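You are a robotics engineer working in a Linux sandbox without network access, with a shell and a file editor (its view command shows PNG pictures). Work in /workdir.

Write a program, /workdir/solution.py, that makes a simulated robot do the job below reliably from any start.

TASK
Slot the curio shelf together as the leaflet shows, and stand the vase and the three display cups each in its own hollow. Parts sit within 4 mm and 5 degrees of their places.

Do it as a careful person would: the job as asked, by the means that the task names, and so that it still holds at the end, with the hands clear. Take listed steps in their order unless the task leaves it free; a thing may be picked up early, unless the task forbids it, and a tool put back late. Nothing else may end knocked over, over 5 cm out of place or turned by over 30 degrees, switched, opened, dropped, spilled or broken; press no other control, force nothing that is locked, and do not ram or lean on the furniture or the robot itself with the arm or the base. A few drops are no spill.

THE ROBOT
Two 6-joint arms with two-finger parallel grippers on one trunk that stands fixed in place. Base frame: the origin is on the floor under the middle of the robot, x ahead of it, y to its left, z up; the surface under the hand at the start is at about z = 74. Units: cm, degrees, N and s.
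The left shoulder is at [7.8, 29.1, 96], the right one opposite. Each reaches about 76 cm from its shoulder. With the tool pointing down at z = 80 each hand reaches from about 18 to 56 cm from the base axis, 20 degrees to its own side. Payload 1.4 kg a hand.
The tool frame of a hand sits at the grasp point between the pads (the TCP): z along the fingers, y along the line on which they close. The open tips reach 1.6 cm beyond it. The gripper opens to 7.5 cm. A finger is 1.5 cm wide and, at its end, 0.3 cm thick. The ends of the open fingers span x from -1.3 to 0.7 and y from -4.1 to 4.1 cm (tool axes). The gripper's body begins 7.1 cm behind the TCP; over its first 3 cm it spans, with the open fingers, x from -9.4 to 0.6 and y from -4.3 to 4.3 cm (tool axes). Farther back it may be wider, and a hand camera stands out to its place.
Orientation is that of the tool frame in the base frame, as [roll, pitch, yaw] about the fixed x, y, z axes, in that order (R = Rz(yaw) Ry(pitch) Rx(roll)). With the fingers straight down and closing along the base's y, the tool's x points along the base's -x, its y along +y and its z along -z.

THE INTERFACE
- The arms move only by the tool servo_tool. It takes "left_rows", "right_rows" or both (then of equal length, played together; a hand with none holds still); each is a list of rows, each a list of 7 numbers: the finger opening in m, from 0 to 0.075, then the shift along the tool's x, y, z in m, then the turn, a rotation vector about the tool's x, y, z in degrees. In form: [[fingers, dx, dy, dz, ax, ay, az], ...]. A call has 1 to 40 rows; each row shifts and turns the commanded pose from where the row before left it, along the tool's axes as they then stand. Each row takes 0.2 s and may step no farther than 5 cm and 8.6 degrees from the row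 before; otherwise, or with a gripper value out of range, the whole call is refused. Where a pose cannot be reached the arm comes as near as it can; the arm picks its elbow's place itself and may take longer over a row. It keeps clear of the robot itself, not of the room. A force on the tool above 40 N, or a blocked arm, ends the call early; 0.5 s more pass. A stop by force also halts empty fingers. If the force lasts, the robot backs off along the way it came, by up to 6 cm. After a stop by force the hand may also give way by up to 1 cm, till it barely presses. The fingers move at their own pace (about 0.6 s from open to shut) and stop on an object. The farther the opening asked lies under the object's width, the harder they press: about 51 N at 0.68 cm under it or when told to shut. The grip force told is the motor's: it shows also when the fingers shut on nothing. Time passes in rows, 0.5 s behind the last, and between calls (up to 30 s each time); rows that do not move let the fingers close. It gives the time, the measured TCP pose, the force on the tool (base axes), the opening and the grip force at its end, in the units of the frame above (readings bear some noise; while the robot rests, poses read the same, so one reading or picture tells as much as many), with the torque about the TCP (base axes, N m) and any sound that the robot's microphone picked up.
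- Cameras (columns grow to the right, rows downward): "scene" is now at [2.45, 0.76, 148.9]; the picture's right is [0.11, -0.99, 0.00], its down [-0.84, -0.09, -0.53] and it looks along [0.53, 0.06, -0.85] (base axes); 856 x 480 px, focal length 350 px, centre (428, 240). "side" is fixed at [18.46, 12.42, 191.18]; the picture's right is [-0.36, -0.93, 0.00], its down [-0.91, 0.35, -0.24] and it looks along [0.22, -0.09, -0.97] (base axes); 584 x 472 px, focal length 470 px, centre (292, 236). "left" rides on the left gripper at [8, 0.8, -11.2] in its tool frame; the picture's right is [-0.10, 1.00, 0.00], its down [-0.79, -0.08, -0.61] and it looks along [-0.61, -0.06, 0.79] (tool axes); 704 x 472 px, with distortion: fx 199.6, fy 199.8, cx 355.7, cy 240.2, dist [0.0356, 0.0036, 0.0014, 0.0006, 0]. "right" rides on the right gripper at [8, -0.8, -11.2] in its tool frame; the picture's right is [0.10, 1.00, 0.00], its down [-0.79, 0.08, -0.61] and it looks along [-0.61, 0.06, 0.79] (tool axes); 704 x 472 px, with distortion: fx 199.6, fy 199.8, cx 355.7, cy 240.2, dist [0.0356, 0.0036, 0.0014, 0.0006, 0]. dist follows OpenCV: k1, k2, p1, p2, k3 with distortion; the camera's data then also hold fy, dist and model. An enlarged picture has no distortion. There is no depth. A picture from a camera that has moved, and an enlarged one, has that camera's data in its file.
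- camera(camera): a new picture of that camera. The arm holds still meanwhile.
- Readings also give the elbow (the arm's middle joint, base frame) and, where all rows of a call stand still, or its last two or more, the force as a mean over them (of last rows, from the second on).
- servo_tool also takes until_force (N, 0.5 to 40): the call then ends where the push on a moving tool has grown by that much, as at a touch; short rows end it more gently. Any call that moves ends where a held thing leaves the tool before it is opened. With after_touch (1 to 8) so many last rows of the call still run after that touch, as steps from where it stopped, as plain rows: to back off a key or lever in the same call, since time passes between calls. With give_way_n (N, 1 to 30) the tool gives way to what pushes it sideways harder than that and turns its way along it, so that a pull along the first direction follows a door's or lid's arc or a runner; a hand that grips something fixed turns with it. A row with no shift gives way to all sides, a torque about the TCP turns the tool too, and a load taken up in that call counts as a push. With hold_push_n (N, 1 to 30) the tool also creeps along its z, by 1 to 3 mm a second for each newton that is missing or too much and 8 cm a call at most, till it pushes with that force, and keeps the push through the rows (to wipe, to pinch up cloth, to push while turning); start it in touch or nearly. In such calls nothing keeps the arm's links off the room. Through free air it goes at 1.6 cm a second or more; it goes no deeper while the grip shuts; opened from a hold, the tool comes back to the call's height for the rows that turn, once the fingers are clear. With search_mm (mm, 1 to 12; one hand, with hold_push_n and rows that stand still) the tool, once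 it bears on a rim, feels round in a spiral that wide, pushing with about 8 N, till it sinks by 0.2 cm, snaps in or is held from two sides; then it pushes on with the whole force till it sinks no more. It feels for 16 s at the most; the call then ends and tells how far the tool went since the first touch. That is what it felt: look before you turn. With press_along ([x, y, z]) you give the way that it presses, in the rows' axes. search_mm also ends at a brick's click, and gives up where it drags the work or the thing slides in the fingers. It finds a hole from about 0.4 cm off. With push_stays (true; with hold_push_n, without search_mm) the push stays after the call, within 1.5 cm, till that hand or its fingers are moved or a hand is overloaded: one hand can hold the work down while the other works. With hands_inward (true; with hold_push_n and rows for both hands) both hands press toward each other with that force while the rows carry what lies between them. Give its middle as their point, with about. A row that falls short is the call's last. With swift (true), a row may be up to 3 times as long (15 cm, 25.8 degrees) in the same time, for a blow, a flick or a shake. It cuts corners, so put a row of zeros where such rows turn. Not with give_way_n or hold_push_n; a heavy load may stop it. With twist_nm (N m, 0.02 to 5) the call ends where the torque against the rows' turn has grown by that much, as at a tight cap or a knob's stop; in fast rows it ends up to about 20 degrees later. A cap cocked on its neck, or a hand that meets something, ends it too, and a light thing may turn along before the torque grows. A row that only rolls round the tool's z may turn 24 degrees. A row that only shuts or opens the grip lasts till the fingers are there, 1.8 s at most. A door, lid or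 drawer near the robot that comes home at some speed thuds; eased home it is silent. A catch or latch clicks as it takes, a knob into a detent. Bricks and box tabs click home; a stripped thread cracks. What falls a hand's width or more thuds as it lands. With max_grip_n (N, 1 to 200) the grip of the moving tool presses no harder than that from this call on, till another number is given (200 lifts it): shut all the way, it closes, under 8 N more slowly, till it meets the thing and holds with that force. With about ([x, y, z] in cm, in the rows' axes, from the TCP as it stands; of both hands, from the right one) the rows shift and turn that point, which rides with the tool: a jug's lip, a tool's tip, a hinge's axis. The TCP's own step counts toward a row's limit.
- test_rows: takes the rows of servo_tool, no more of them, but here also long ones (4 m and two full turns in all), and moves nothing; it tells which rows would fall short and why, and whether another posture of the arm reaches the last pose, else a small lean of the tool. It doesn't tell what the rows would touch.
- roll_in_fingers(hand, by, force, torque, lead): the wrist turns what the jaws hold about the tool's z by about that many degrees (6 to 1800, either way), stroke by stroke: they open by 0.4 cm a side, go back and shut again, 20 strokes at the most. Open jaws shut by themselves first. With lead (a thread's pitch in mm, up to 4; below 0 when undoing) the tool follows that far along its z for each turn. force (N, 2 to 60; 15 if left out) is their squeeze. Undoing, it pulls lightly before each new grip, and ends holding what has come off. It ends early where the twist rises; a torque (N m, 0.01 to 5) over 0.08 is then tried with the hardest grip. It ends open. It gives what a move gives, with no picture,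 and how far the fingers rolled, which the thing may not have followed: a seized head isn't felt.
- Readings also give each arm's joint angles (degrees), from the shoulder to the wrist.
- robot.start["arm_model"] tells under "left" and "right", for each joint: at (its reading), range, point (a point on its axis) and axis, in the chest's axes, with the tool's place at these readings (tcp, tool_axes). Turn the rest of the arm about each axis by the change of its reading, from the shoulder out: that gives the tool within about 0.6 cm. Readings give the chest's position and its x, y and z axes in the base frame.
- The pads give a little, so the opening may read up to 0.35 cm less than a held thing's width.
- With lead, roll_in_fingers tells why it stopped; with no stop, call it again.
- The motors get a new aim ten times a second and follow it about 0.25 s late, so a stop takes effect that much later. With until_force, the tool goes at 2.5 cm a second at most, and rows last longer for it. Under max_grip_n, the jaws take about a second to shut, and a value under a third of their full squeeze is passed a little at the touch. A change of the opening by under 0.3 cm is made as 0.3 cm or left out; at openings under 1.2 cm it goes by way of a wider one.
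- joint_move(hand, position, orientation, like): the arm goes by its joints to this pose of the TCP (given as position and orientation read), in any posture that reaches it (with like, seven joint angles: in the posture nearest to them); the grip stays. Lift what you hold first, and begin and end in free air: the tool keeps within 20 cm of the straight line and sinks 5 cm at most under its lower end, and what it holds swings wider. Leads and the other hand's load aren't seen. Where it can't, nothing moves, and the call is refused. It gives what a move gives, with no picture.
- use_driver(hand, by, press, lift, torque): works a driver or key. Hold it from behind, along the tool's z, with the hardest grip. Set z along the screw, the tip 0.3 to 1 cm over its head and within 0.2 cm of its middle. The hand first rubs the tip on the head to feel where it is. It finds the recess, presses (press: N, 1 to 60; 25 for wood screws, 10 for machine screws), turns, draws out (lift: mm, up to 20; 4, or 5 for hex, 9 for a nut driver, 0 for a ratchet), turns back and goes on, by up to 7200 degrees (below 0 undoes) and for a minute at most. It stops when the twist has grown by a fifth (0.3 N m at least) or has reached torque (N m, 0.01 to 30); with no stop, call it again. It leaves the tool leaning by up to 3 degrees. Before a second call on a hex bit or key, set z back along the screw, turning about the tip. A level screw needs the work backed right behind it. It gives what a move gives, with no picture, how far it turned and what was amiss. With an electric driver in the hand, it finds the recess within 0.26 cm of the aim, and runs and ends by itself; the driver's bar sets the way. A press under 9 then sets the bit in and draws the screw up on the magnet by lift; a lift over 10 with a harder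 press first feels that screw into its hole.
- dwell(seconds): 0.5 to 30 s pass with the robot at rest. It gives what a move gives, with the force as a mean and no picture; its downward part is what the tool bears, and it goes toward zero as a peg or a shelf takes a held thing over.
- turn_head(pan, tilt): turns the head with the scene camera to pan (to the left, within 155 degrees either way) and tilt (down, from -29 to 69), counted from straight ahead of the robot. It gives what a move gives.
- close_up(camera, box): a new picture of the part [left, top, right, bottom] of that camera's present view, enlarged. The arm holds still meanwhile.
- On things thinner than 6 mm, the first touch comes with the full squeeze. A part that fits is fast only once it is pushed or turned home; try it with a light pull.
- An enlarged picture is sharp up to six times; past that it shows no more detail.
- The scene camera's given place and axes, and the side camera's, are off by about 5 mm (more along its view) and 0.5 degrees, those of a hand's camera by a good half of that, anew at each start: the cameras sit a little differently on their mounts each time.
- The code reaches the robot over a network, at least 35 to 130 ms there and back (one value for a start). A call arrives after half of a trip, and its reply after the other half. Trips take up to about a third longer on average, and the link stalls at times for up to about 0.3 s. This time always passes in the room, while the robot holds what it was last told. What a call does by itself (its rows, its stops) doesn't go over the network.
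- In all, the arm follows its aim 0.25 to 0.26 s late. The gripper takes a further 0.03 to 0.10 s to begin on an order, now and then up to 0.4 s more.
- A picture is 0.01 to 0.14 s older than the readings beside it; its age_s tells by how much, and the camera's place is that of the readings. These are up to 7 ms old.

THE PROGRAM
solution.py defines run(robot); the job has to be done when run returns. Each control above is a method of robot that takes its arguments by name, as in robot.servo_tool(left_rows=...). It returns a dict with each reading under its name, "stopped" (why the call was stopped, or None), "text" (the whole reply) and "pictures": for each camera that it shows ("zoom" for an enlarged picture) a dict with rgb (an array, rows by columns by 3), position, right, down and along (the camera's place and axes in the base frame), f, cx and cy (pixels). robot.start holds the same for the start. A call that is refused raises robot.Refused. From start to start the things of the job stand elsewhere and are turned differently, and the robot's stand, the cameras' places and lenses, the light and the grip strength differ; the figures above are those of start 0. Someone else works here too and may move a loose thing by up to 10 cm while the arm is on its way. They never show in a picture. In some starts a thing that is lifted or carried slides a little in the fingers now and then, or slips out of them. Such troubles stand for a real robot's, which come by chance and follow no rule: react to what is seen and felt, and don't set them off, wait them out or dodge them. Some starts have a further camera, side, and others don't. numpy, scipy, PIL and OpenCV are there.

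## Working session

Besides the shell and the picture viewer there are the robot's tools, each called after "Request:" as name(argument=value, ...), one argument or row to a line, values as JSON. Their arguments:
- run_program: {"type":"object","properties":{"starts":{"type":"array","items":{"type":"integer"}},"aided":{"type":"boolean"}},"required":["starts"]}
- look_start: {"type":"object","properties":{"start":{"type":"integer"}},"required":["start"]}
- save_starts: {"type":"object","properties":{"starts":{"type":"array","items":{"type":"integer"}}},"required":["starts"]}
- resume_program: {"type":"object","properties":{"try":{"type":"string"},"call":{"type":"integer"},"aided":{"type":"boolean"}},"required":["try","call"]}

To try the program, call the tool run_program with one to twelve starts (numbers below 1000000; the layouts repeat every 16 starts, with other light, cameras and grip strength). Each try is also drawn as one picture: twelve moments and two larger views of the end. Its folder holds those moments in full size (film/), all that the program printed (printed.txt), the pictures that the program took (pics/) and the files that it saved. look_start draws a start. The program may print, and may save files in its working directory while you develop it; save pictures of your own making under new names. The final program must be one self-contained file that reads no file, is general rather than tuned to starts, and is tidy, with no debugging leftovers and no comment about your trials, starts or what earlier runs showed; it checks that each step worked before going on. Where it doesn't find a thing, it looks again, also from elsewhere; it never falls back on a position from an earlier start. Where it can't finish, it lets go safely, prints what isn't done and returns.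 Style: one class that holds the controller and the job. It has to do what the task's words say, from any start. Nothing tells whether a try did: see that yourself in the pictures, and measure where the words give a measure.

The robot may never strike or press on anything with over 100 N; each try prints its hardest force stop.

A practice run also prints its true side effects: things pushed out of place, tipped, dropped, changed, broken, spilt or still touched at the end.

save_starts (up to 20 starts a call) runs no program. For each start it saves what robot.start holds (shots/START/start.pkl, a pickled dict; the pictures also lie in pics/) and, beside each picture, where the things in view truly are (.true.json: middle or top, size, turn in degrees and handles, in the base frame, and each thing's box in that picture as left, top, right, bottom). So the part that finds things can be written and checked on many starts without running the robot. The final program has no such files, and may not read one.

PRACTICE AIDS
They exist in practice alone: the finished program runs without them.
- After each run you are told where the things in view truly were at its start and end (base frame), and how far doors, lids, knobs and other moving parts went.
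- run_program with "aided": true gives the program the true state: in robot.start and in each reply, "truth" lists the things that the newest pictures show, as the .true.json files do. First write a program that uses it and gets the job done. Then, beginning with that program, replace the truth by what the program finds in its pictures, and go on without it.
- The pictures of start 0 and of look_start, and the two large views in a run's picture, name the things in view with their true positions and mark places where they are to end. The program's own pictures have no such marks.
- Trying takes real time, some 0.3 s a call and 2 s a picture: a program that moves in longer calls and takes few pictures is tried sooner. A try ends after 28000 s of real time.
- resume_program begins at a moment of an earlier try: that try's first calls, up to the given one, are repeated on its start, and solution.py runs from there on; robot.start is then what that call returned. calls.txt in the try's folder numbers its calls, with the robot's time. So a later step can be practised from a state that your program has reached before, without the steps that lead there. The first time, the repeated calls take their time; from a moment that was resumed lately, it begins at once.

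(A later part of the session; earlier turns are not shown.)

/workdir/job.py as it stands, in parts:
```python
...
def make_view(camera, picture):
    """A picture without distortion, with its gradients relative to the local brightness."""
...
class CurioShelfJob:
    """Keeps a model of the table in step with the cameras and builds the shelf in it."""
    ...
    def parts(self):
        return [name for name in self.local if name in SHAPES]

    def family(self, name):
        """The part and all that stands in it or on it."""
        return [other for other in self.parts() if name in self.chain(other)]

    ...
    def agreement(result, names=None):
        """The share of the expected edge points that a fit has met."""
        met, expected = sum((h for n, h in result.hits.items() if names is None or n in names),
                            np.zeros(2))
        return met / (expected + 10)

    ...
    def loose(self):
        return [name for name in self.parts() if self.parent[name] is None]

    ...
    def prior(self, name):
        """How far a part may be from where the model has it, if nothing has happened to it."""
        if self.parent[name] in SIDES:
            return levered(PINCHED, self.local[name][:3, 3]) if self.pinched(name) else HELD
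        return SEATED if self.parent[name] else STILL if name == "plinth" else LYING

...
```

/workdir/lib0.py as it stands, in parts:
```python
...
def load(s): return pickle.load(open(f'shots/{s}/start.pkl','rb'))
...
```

```bash
cd /workdir && cat src/h_job.py; echo ------; cat devjob.py; echo ------; cat dev_solution.py; echo -----; cat dry.py; echo ----; cat build.py sub.py
```

```text
    # ------------------------------------------------------------------ looking

    def look_around(self):
        """Surveys the table from the head, with both arms out of the way."""
        for side in SIDES:
            self.park(side)
        if "scene" not in self.local:
            self.note(self.robot.turn_head(pan=0, tilt=57))
            picture = self.robot.camera(camera="scene")["pictures"]["scene"]
            self.lenses["scene"] = make_view("scene", picture)
            self.put("scene", picture_pose(picture))
            self.scene_doubt = spread((0.5, 0.5, 1), 0.5)
        self.survey(self.panorama())

    def pinched(self, name):
        """Whether a hand holds the part by its two flat faces, which lays them on the pads."""
        return self.parent[name] in SIDES and self.arms[self.parent[name]].grip.width == THICKNESS

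    def prior(self, name):
        """How far a part may be from where the model has it, if nothing has happened to it."""
        if self.parent[name] in SIDES:
            return levered(PINCHED, self.local[name][:3, 3]) if self.pinched(name) else HELD
        return SEATED if self.parent[name] else STILL if name == "plinth" else LYING

    def look(self, side, name, around=None):
        """Fits the hand, a part and all else in sight to a new picture from that hand; with
        further points to show around the part, also to one from the head."""
        points = carry(self.pose(name), SHAPES[name].cloud)
        points = points if around is None else np.vstack([points, around])
        points = (points + 3 * np.vstack([np.eye(3), -np.eye(3)])[:, None]).reshape(-1, 3)
        views = [self.picture(side, points, 2)]
        if around is not None:
            views.append(self.picture("scene", points, 5))
        return self.observe(views, side, name)

    def observe(self, views, side, name):
        hands = {s: self.hand_doubt(s)[0] for s in SIDES if s == side or s == self.parent[name]}
        for step, part in self.built.items():
            self.local[part] = seat(step)
        if self.pinched(name):
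            normal = self.local[name][:3, 0 if name in UPRIGHTS else 2]
            self.local[name] = twist([0, 0, 0, *np.cross(normal, Y * np.sign(normal[1]))]) @ self.local[name]
        priors = {**hands, **{n: self.prior(n) for n in self.parts() if n != "leaflet"},
                  "scene": HEAD_PLAY}
        result = self.best_fit(views, priors, side,
                               [self.local[side]] + self.guesses(views[0], side, 2 * hands[side]))
        if self.pinched(name):
            result = self.refit(views, priors, name, result, levered(SWUNG, self.local[name][:3, 3]), 0.03)
        held = self.parent[name] in SIDES
        wider = SLID if held else UNSEATED if self.parent[name] else NUDGED
        for gain, enough in ((1, 0.85 if held else 0.65), (5, 0.55)):
            if self.agreement(result, [name]) < enough:
                result = self.refit(views, {**priors, name: priors[name] + wider / 9}, name, result,
                                    gain * wider, 0.1)
        if self.pinched(name) and self.parent[name] == side and self.agreement(result, [name]) > FOUND:
            self.centre_camera(side, name)
        for s in hands:
            self.learn_hand(s, result.covariance[s])
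        return result

    def centre_camera(self, side, name):
        """Places a hand's camera on its mount so that it sees a pinched part midway."""
        normal = self.local[name][:3, 0 if name in UPRIGHTS else 2]
        aside = shift(y=-normal @ self.local[name][:3, 3] / normal[1])
        for rider in (name, f"{side} camera"):
            self.local[rider] = aside @ self.local[rider]
        self.local[side] = self.local[side] @ inv(aside)

    # ------------------------------------------------------------------ handling

    def take(self, side, name, grip):
        """Closes the hand on a part, where it lies or where the other hand holds it."""
        arm = self.arms[side]
        arm.grip, arm.opening = grip, grip.opening
        for attempt in range(6):
            hand = self.pose(name) @ grip.pose
            above = 0 if attempt or self.parent[name] in SIDES else 5
            self.move(side, shift(z=above) @ hand @ shift(z=-4.5), hand[:3, 2])
            result = self.look(side, name)
            if self.agreement(result, [name]) < FOUND:
                raise Trouble(f"the {name} isn't where it was")
            miss = offset(SAME, inv(self.pose(name) @ grip.pose) @ self.pose(side))
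            if not above and norm(miss[:2]) < 0.25 and norm(miss[3:]) < 1.2 * DEGREE:
                break
        self.glide_by(side, -miss[2] * self.pose(side)[:3, 2])
        self.look(side, name)
        self.set_fingers(side, 0, max_grip_n=20 if name in VESSELS else 200)
        if not self.holds(side):
            raise Trouble(f"the {side} hand has no hold of the {name}")
        self.attach(name, side)
        self.local[name] = shift(y=-(self.local[name] @ grip.pose)[1, 3]) @ self.local[name]

    def let_go(self, side):
        """Opens the hand and draws it back along its fingers."""
        self.set_fingers(side, self.arms[side].grip.opening)
        self.glide_by(side, -5 * self.pose(side)[:3, 2], speed=0.9)

    def pick(self, side, name, grip):
        self.park(OTHER[side])
        self.take(side, name, grip)
        self.glide_by(side, 4 * Z)
        self.look(side, name)

    def hand_over(self, name, plan):
        giver, taker = plan.side, OTHER[plan.side]
        hand = plan.meeting @ inv(self.local[name])
        self.move(giver, hand, hand[:3, 2])
        self.take(taker, name, plan.next_grip)
        self.let_go(giver)
        self.park(giver)
        self.look(taker, name)

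    def target(self, step):
        """Where a step's part has to go, given how the parts under it stand."""
        kind, x, z, below = STEPS[step]
        shifts = [np.zeros(3)] * (not below)
        for k in below:
            contact = np.array([STEPS[k][1] if kind in BOARDS else x, 0, z + 0.7])
            shifts.append(carry(self.local[self.built[k]] @ inv(seat(k)), contact)[0] - contact)
        return self.pose("plinth") @ shift(*np.mean(shifts, 0)) @ seat(step)

    def miss(self, side, name, target, below):
        """Looks how far a part's feet are beside their places and above them, and how it leans."""
        shown = [(name, target())] + [(other, self.pose(other)) for other in below]
        result = self.look(side, name, np.vstack([carry(pose, SHAPES[n].cloud) for n, pose in shown]))
        if self.belied(result, name):
            raise Trouble(f"the {name} is lost from sight")
        relative = inv(target()) @ self.pose(name)
        gaps = rotate(target(), carry(relative, feet(name)) - feet(name))
        return norm(gaps[:, :2], axis=1).max(), gaps[:, 2], lean(relative)

    def wiggle(self, side, name):
        """Works a part that sticks a little to and fro while the arm keeps bearing on it."""
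        arm, points = self.arms[side], carry(self.pose(name), feet(name))
        phase = np.linspace(0, 6 * np.pi, 31)
        yaw = 0.3 / max(norm(points[0] - points[1]), 6) * np.sin(2 * phase / 3)
        sway = 0.25 * np.sqrt(np.abs(np.sin(phase / 6))) * [np.cos(phase), np.sin(phase)]
        pivot = shift(*points.mean(0))
        line = self.joints_for(side, pivot @ shift(*sway) @ turn(Z, yaw / DEGREE) @ inv(pivot)
                               @ self.hand_model(side, arm.aim, arm.bias))
        self.play(side, line + arm.aim - line[0], free=False)

    def lower(self, side, name, target, below):
        """Lines a held part up over its target and lowers it; tells whether it went down."""
        entry = HOLLOW_DEPTH if name in VESSELS else TENON
        for attempt in range(6):
            height = entry + (0.6 if attempt else 2.5)
            self.move(side, shift(z=height) @ target() @ inv(self.local[name]), -Z)
            aside, above, leaning = self.miss(side, name, target, below)
            if attempt and aside < 0.1 + 0.03 * attempt and leaning < 1 + 0.2 * attempt:
                break
        self.glide_by(side, -(above.mean() + 0.25) * Z, speed=0.4, free=False)
        for attempt in range(3):
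            if attempt:
                self.wiggle(side, name)
            aside, above, _ = self.miss(side, name, target, below)
            if aside < 0.45 and above.max() < (0.2 if name in VESSELS else 0.5):
                return True
        self.glide_by(side, 3 * Z)
        return False

    def place(self, name, base, target, below=()):
        """Puts a held part at the pose that `target` gives, lets go and checks how it sits."""
        side = self.parent[name]
        costs = self.awkwardness(side, target() @ symmetries(name), [self.present_grip(name)],
                                 self.room + self.solids(without=[name]))
        self.local[name] = self.local[name] @ inv(symmetries(name)[costs.argmin()])
        if not any(self.lower(side, name, target, below) for _ in range(2)):
            raise Trouble(f"the {name} doesn't go into its place")
        self.put(name, inv(self.pose(base)) @ target(), base)
        self.let_go(side)
        aside, above, leaning = self.miss(side, name, target, below)
        if base and (aside > 0.4 or np.abs(above).max() > 0.3 or leaning > 4.5):
            raise Trouble(f"the {name} doesn't sit right")

    def move_aside(self, name):
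        """Brings a part from an awkward spot to one near the robot."""
        if self.parent[name] not in SIDES:
            side, costs = min(self.taking_costs(name).items(), key=lambda item: item[1].min())
            if not np.isfinite(costs.min()):
                raise Trouble(f"the {name} is out of reach")
            self.pick(side, name, GRIPS[name][costs.argmin()])
        base, spot = self.free_spot(name)
        self.place(name, base, lambda: self.pose(base) @ spot)
        self.look_around()

    def do_step(self, step):
        waiting = [n for n in self.parts() if n in GRIPS and n not in self.built.values()]
        names = [n for n in waiting if n in parts_for(step)]
        if not names or "plinth" not in self.local:
            raise Trouble(f"the {STEPS[step][0] if not names else 'plinth'} is nowhere to be seen")
        held = [n for n in waiting if self.parent[n] in SIDES]
        coming = placed(self.target(step), SHAPES[names[0]].solids)
        for name in held or [n for n in waiting if self.in_reach(n) and not self.in_reach(n, coming)]:
            if name not in names:
                self.move_aside(name)
        name, plan = min(((n, self.plan(n, self.target(step))) for n in names),
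                         key=lambda pair: (pair[0] not in held, pair[1].cost))
        for _ in range(6):
            if not np.isfinite(plan.cost):
                self.move_aside(name)
            elif self.parent[name] not in SIDES:
                self.pick(plan.side, name, plan.grip)
            elif plan.next_grip:
                self.hand_over(name, plan)
            else:
                self.place(name, "plinth", lambda: self.target(step), [self.built[k] for k in STEPS[step][3]])
                self.built[step] = name
                return
            plan = self.plan(name, self.target(step))
        raise Trouble(f"there is no way to bring the {name} to its place")

    def holds(self, side):
        return abs(self.reading[f"{side}_width"] - self.arms[side].grip.width) < 0.7

    def back_off(self):
        """Draws both hands away from the work, with what they still hold."""
        for side in SIDES:
            for name in self.family(side):
                if not self.holds(side):
                    self.forget(name)
        for side in sorted(SIDES, key=self.family):
            if self.family(side):
                self.glide_by(side, 3 * Z)
            elif self.arms[side].grip and not self.arms[side].parked:
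                self.let_go(side)

    def run(self):
        setbacks = np.zeros(len(STEPS))
        troubled = False
        while len(self.built) < len(STEPS) and setbacks.max() < 4:
            step = min(set(range(len(STEPS))) - set(self.built))
            try:
                if troubled:
                    troubled = False
                    self.back_off()
                self.look_around()
                step = min(set(range(len(STEPS))) - set(self.built))
                self.do_step(step)
            except Trouble as trouble:
                print(f"Setback: {trouble}.")
                setbacks[step] += 1
                troubled = True
        for side in SIDES:
            self.park(side)


def run(robot):
    CurioShelfJob(robot).run()
------
"""dev harness: logs, truth comparison, state snapshots (replay with rp.py)"""
import pickle,time,traceback,copy
from job import *
import job
np.set_printoptions(precision=2,suppress=True,linewidth=200)
TRUE={'plinth':'shelf plinth','long board':'long shelf board','medium board':'medium shelf board','short board':'short shelf board','vase':'bud vase','tall upright':'tall upright'}
class Proxy:
    def __init__(s,r): s._r=r; s.start=r.start; s.Refused=r.Refused; s.n=0; s.truth=[]; s.pics=[]; s.real=0; s.seen={}; s.busy=()
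    def __getattr__(s,k):
        def f(**a):
            s.n+=1; t=time.time(); r=getattr(s._r,k)(**a); s.real+=time.time()-t
            if r.get('truth'):
                s.truth=r['truth']
                for t in s.truth:
                    c=np.array(t['centre']); old=s.seen.setdefault(t['name'],[])
                    if old and min(norm(c-o) for o in old)>.6 and t['name'] not in s.busy: print('   ** call',s.n,t['name'],'at',c,t.get('yaw'),'nearest known',min(old,key=lambda o:norm(c-o))) if s.n>12 else 0
                    if not old or min(norm(c-o) for o in old)>.6: old.append(c)
            if k=='close_up': s.pics.append(s.n)
            if r.get('stopped') or 'out of reach' in r['text'] or 'sound' in r['text'] or 'heard' in r['text'] or 'leant' in r['text']: print('   !! call',s.n,[l for l in r['text'].split('\n') if not l.startswith(('left_','right_','chest','head','time','stops so','left joints','right joints'))],r.get('left_joint angles'),r.get('right_joint angles'))
            return r
        return f
class Dev(CurioShelfJob):
    def state(s): return copy.deepcopy({k:({a:b for a,b in v.items() if a not in('pictures','truth')} if k=='reading' else v) for k,v in vars(s).items() if k not in('robot','lenses','log','t0')})
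    def say(s,*a): print('[%d %.0fs]'%(s.robot.n,s.reading['time']),*a,flush=True)
    def tname(s,n): return TRUE.get(n,'display cup' if 'cup' in n else n[:13])
    def survey(s,view):
        s.log.append(dict(n=s.robot.n,state=s.state(),survey=(cv2.imencode('.jpg',view.rgb,[1,97])[1],view.f,view.centre+.5),truth=s.robot.truth)); t=time.time(); super().survey(view); s.log[-1]['after']=dict(s.local); e={}
        for n in s.parts():
            T=s.true(n)
            if T is not None and n in BOARDS+UPRIGHTS+VESSELS+['plinth']: e[n]=s.pose(n)[:3,3]-T[:3,3]
        m=np.median(list(e.values()),0) if e else 0
        s.say('SURVEY %.0fs'%(time.time()-t),'missing',[n for n in SHAPES if n not in s.local],'built',len(s.built),'off',{n:(v-m).round(1).tolist() for n,v in e.items() if norm(v-m)>.8})
        pickle.dump(s.log,open('log.pkl','wb'))
    def true(s,n):
        k=s.tname(n); c=[t for t in s.robot.truth if t['name']==k]
        if not c: return None
        t=min(c,key=lambda t:norm(t['centre']-s.pose(n)[:3,3])); return shift(*t['centre'])@turn(Z,t.get('yaw',0))
    def observe(s,views,side,name,*a,**k):
        s.log.append(dict(n=s.robot.n,state=s.state(),pics=list(zip(s.robot.pics[-len(views):],[v.camera for v in views])),args=(side,name,*a),kw=k,truth=s.robot.truth))
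        h=s.pose(side); l=s.local[name]; t=time.time(); r=super().observe(views,side,name,*a,**k); d=offset(h,s.pose(side)); e=offset(l,s.local[name]); s.log[-1]['after']=dict(s.local)
        out='  look %s %s ag %.2f/%.2f hand %s %.1f° part %s %.1f°'%(side[0],name,s.agreement(r,[name]),s.agreement(r),d[:3],norm(d[3:])/DEGREE,e[:3],norm(e[3:])/DEGREE)
        T,P=s.true(name),s.true('plinth')
        if T is not None and len(views)>1:
            if P is not None: s.P=P[:3,3]
            if hasattr(s,'P'): out+=' err %s'%rotate(inv(s.pose('plinth')),(s.pose(name)[:3,3]-s.pose('plinth')[:3,3])-(T[:3,3]-s.P))
            if P is not None and name not in VESSELS: out+=' yaw %.1f'%((heading(inv(s.pose('plinth'))@s.pose(name))-heading(inv(P)@T)+90)%180-90)
        s.say(out); return r
    def miss(s,side,name,target,below):
        m=super().miss(side,name,target,below); print('        miss %.2f above %s lean %.1f  at %s'%(*m,(inv(target())@s.pose(name))[:2,3])); return m
    def wiggle(s,*a): s.say('  wiggle'); super().wiggle(*a)
    def take(s,side,name,grip):
        s.robot.busy=(); s.say('TAKE',side,name,'w',grip.width,'at',grip.pose[:3,3],'q',s.joints_for(side,s.pose(name)@grip.pose).round()); 
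        if s.parent[name] in SIDES: s.robot.busy=(s.tname(name),)
        super().take(side,name,grip); s.robot.busy=(s.tname(name),); s.say('  width',s.reading[side+'_width'],s.reading[side+'_gripper_force'])
    def hand_over(s,name,plan): s.say('HANDOVER',name,plan.meeting[:3,3],'cost %.1f'%plan.cost); super().hand_over(name,plan)
    def place(s,name,base,*a): s.say('PLACE',s.parent[name],name,'on',base); super().place(name,base,*a); s.say('  placed; real %.0fs robot %.0fs'%(time.time()-s.t0,s.robot.real))
    def do_step(s,step,*a):
        s.log.append(dict(n=s.robot.n,state=s.state(),step=step)); return super().do_step(step,*a)
def run(robot):
    j=Dev(Proxy(robot)); j.log=[]; j.t0=time.time()
    try: j.run()
    except Exception: traceback.print_exc(limit=-4,file=__import__('sys').stdout)
    j.say('END real %.0fs'%(time.time()-j.t0)); pickle.dump(j.log,open('log.pkl','wb'))
------
import sys,contextlib; sys.path.insert(0,'/workdir')
import devjob
def run(robot):
    with open('log.txt','w') as f, contextlib.redirect_stdout(f): devjob.run(robot)
    print(''.join(open('log.txt').readlines()[-4:]))
-----
"""offline dry run with ideal arms and no vision: python dry.py [-v] [-m module.Class] L.."""
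import sys,time,pickle,io,contextlib,traceback,importlib
exec(open('/workdir/build.py').read())
from job import *; import job; from lib0 import load; from types import SimpleNamespace as NS
from multiprocessing import Pool
np.set_printoptions(precision=1,suppress=True,linewidth=200)
class Fake:
    class Refused(Exception): pass
    def __init__(s,L):
        s.start=load(L); s.r={k:v for k,v in s.start.items() if k!='pictures'}; s.chest=shift(*s.r['chest position']); s.n=0; s.truth=[]; s.pics=[]; s.real=0; s.busy=(); s.worst={}; s.rows=0
        s.T={a:arm_frames(g,np.delete(s.r[a+'_joint angles'],2))[-1] for a,g in SIDES.items()}
    def servo_tool(s,**k):
        s.n+=1; j=s.j
        for a,g in SIDES.items():
            rows=k.get(a+'_rows')
            if rows is None: continue
            assert 1<=len(rows)<=40; Q=[]
            for r in np.array(rows):
                assert norm(r[1:4])<=.05 and norm(r[4:])<=8.6 and 0<=r[0]<=.075,r
                s.T[a]=s.T[a]@twist(np.r_[r[1:4]*100,r[4:]*DEGREE]); q,sp=arm_joints(g,s.T[a],0); Q.append(q); assert sp>-.01
            q=Q[-1]-FRICTION*j.arms[a].way; s.rows+=len(rows)
            s.r[a+'_joint angles']=np.insert(q,2,0); s.r[a+'_width']=r[0]*100 or j.arms[a].grip.width
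            T=s.chest@s.T[a]; s.r[a+'_position']=T[:3,3].tolist(); s.r[a+'_orientation']=Rotation.from_matrix(T[:3,:3]).as_euler('xyz',degrees=True).tolist()
            if len(rows)>14:
                Q=np.array(Q); own=j.family(a); gap=(clearance(j.arm_balls(a,Q,s.r[a+'_width']),j.room+j.solids(without=own+[j.focus]),5)-ARM_RADII)
                if gap.min()<s.worst.get('gap',(9,))[0]: s.worst['gap']=(round(gap.min(),1),s.n,int(gap.min(0).argmin()),j.focus)
                if own:
                    gap=clearance(carry(arm_frames(g,Q)[:-12,-1]@j.local[own[0]],SHAPES[own[0]].cloud)+s.chest[:3,3],j.room+j.solids(without=own),5)
                    if gap.min()<s.worst.get('cargo',(9,))[0]: s.worst['cargo']=(round(gap.min(),1),s.n,own[0])
        s.r.update(stopped=None,text='',time=s.rows*.2+s.n*.6); return dict(s.r)
    def joint_move(s,**k): return dict(s.r)
    def turn_head(s,**k): return dict(s.r)
def make(base):
  class Dry(base):
    focus=None
    def look_around(s,*a):
        for side in SIDES: s.park(side)
        if 'scene' not in s.local:
            local,parent,room,s.bare=pickle.load(open(f'/workdir/v/model{16+s.L}.pkl','rb')); s.room=room
            for n in local:
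                if n in SHAPES or n=='scene': s.put(n,local[n],parent[n])
    def look(s,side,name,around=None):
        s.focus=name; return NS(hits={n:np.array([900.,1000]) for n in s.parts()})
    def take(s,side,name,grip):
        s.focus=name; s.ev.append('T%s:%s%s'%(side[0].upper(),name.replace('short upright ','u').replace(' upright','').replace(' board','').replace(' cup',''),'' if name in VESSELS else '/%g'%grip.width)); super().take(side,name,grip)
    def place(s,name,base,*a):
        if base!='plinth': s.ev.append('aside(%s)'%base)
        super().place(name,base,*a)
    def lower(s,side,name,target,below):
        r=super().lower(side,name,target,below); return r
  return Dry
def one(L):
    base=CurioShelfJob
    if '-m' in sys.argv: m,c=sys.argv[sys.argv.index('-m')+1].split('.'); mod=importlib.import_module(m); mod.LIMIT=25; base=getattr(mod,c)
    f=Fake(L); j=f.j=make(base)(f); j.L=L; j.ev=[]; j.log=[]; j.t0=time.time(); out=io.StringIO()
    with contextlib.redirect_stdout(out):
        try: j.run()
        except Exception: traceback.print_exc(limit=-3,file=out)
    return '%d built %d calls %d cpu %.0fs %s\n   %s %s'%(L,len(j.built),f.n,time.time()-j.t0,str(f.worst).replace('np.float64',''),' '.join(j.ev) if '-v' in sys.argv else 'takes %d'%len(j.ev),out.getvalue()[-700:].replace('\n',' | '))
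if __name__=='__main__':
    with Pool(2) as p:
        for r in p.imap(one,[int(a) for a in sys.argv[1:] if a.isdigit()] or range(16)): print(r,flush=True)
----
import glob,sys
src=''.join(open(f).read() for f in sorted(glob.glob('/workdir/src/*.py')))
open('/workdir/job.py','w').write(src)
def sub(f,a,b,c=1):
    f=f if '/' in f or f.endswith('.py') else __import__('glob').glob('/workdir/src/%s_*'%f)[0]
    s=open(f).read(); assert s.count(a)>=1,(f,a); assert c==0 or s.count(a)==1,('many',f,a); open(f,'w').write(s.replace(a,b))
```

```bash
cd /workdir && cp -r src src_v2
cat runs/015*/log.txt runs/016*/log.txt | grep -o 'ag [0-9.]*/[0-9.]*' | python -c "
import sys,numpy as np
a=np.array([[float(x) for x in l[3:].split('/')] for l in sys.stdin]); print(len(a)); print(np.percentile(a,[0,1,5,25,50],axis=0))"
cat > t21.py <<'E'
"""per-part agreement in panoramas of logged runs"""
import sys,pickle,glob; from job import *; import job
from lib0 import load
def restore(state,start):
    class R: pass
    r=R(); r.start=start; j=CurioShelfJob(r); vars(j).update(state); return j
for d in sys.argv[1:]:
  for f in sorted(glob.glob(f'runs/{d}*/log.pkl')):
    log=pickle.load(open(f,'rb')); st=load(0)
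    for e in log:
        if 'survey' not in e or not e['state']['built']: continue
        j=restore(e['state'],st); jp,fo,c=e['survey']; v=make_view('scene',dict(rgb=cv2.imdecode(jp,1),f=fo,cx=c[0],cy=c[1]))
        r=j.fit([v],{**{n:j.prior(n) for n in j.parts()},'scene':HEAD_PLAY})
        print(f[5:16],e['n'],' '.join('%s:%.2f/%d'%(k,j.agreement(r,[n]),r.hits.get(n,(0,0))[1]) for k,n in j.built.items()),'| loose min %.2f %s'%min((j.agreement(r,j.family(n)),n) for n in j.loose()))
E
OMP_NUM_THREADS=1 python t21.py 015 016_start7 016_start9 016_start0| cut -c1-200
```

```text
665
[[0.22   0.38  ]
 [0.3264 0.55  ]
 [0.572  0.75  ]
 [0.69   0.81  ]
 [0.77   0.85  ]]
015_start2/ 40 0:0.53/77 | loose min 0.75 yellow cup
015_start2/ 82 0:0.59/67 1:0.41/59 | loose min 0.75 yellow cup
015_start2/ 114 0:0.56/77 1:0.73/52 2:0.70/107 | loose min 0.71 red cup
015_start2/ 141 0:0.45/41 1:0.41/32 2:0.72/103 3:0.83/199 | loose min 0.75 red cup
015_start2/ 170 0:0.60/42 1:0.37/28 2:0.70/105 3:0.80/176 4:0.79/63 | loose min 0.77 yellow cup
015_start2/ 197 0:0.52/41 1:0.42/26 2:0.67/108 3:0.75/173 4:0.69/57 5:0.64/48 | loose min 0.75 plinth
015_start2/ 227 0:0.47/40 1:0.41/26 2:0.68/109 3:0.77/154 4:0.79/62 5:0.80/66 6:0.59/68 | loose min 0.73 yellow cup
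015_start2/ 276 0:0.54/34 1:0.33/26 2:0.61/71 3:0.73/145 4:0.77/55 5:0.65/55 6:0.43/34 7:0.75/252 | loose min 0.72 leaflet
015_start2/ 322 0:0.63/38 1:0.50/26 2:0.59/76 3:0.72/138 4:0.77/56 5:0.67/54 6:0.56/33 7:0.81/261 | loose min 0.76 leaflet
015_start2/ 352 0:0.60/39 1:0.45/29 2:0.65/69 3:0.76/144 4:0.80/55 5:0.69/51 6:0.53/37 7:0.84/255 | loose min 0.77 leaflet
015_start2/ 378 0:0.48/41 1:0.45/27 2:0.60/69 3:0.76/139 4:0.79/53 5:0.63/49 6:0.52/39 7:0.80/231 | loose min 0.75 plinth
015_start2/ 408 0:0.45/39 1:0.37/26 2:0.63/69 3:0.75/137 4:0.76/53 5:0.68/52 6:0.65/38 7:0.79/226 8:0.84/66 | loose min 0.78 leaflet
015_start2/ 443 0:0.41/39 1:0.42/25 2:0.57/76 3:0.75/138 4:0.78/53 5:0.66/52 6:0.61/34 7:0.83/213 8:0.81/62 9:0.55/61 | loose min 0.77 rack
015_start2/ 475 0:0.48/41 1:0.43/28 2:0.61/72 3:0.73/142 4:0.83/54 5:0.69/55 6:0.63/41 7:0.78/189 8:0.78/59 9:0.66/52 10:0.70/90 | loose min 0.76 red cup
015_start2/ 517 0:0.43/34 1:0.42/29 2:0.54/68 3:0.76/142 4:0.79/57 5:0.67/50 6:0.59/36 7:0.79/187 8:0.80/41 9:0.47/40 10:0.61/48 11:0.74/173 | loose min 0.75 leaflet
016_start7/ 40 0:0.59/49 | loose min 0.67 leaflet
016_start7/ 73 0:0.68/51 1:0.67/75 | loose min 0.65 leaflet
016_start7/ 103 0:0.58/56 1:0.61/71 2:0.64/123 | loose min 0.29 red cup
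016_start7/ 130 0:0.45/27 1:0.44/33 2:0.62/121 3:0.84/208 | loose min 0.71 leaflet
016_start7/ 162 0:0.53/23 1:0.50/33 2:0.64/117 3:0.80/183 4:0.84/59 | loose min 0.48 yellow cup
016_start7/ 195 0:0.49/26 1:0.45/33 2:0.62/124 3:0.79/182 4:0.80/55 5:0.73/52 | loose min 0.70 leaflet
016_start7/ 234 0:0.44/27 1:0.55/35 2:0.67/124 3:0.77/162 4:0.31/60 5:0.79/53 6:0.75/76 | loose min 0.70 leaflet
016_start7/ 284 0:0.48/31 1:0.51/37 2:0.63/86 3:0.73/145 4:0.36/57 5:0.64/45 6:0.43/37 7:0.80/263 | loose min 0.52 leaflet
016_start7/ 319 0:0.34/27 1:0.44/36 2:0.62/83 3:0.71/146 4:0.36/63 5:0.70/47 6:0.48/37 7:0.80/238 8:0.83/65 | loose min 0.74 leaflet
016_start7/ 348 0:0.31/26 1:0.48/38 2:0.66/78 3:0.73/144 4:0.35/59 5:0.68/43 6:0.45/40 7:0.79/213 8:0.74/62 9:0.75/93 | loose min 0.73 leaflet
016_start7/ 375 0:0.38/27 1:0.50/35 2:0.68/80 3:0.71/153 4:0.40/60 5:0.68/47 6:0.43/40 7:0.81/189 8:0.82/63 9:0.73/89 10:0.59/102 | loose min 0.75 leaflet
016_start7/ 416 0:0.47/31 1:0.55/44 2:0.63/86 3:0.77/153 4:0.33/59 5:0.60/48 6:0.42/42 7:0.78/184 8:0.79/46 9:0.55/53 10:0.60/48 11:0.75/159 | loose min 0.72 leaflet
016_start7/ 420 0:0.40/31 1:0.53/45 2:0.63/83 3:0.64/177 5:0.63/47 6:0.44/43 7:0.77/189 8:0.78/45 9:0.64/53 10:0.61/49 11:0.71/163 | loose min 0.55 blue cup
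016_start7/ 424 0:0.37/31 1:0.59/44 2:0.61/81 3:0.64/180 5:0.64/48 6:0.45/43 7:0.79/191 8:0.78/45 9:0.60/53 10:0.63/50 11:0.74/162 | loose min 0.54 blue cup
016_start7/ 428 0:0.51/31 1:0.56/44 2:0.69/81 3:0.66/179 5:0.62/48 6:0.45/42 7:0.75/191 8:0.76/45 9:0.61/53 10:0.59/51 11:0.74/164 | loose min 0.57 blue cup
016_start9/ 53 0:0.53/68 | loose min 0.68 yellow cup
016_start9/ 108 0:0.60/74 | loose min 0.69 yellow cup
016_start9/ 152 0:0.53/68 | loose min 0.68 yellow cup
016_start9/ 214 0:0.55/70 | loose min 0.69 yellow cup
016_start0/ 42 0:0.59/92 | loose min 0.76 leaflet
016_start0/ 104 0:0.58/89 | loose min 0.75 vase
016_start0/ 150 0:0.71/94 1:0.47/84 | loose min 0.63 rack
016_start0/ 154 0:0.67/91 1:0.52/77 | loose min 0.64 rack
016_start0/ 158 0:0.69/90 1:0.51/77 | loose min 0.62 rack
016_start0/ 162 0:0.66/90 1:0.57/77 | loose min 0.65 rack
```

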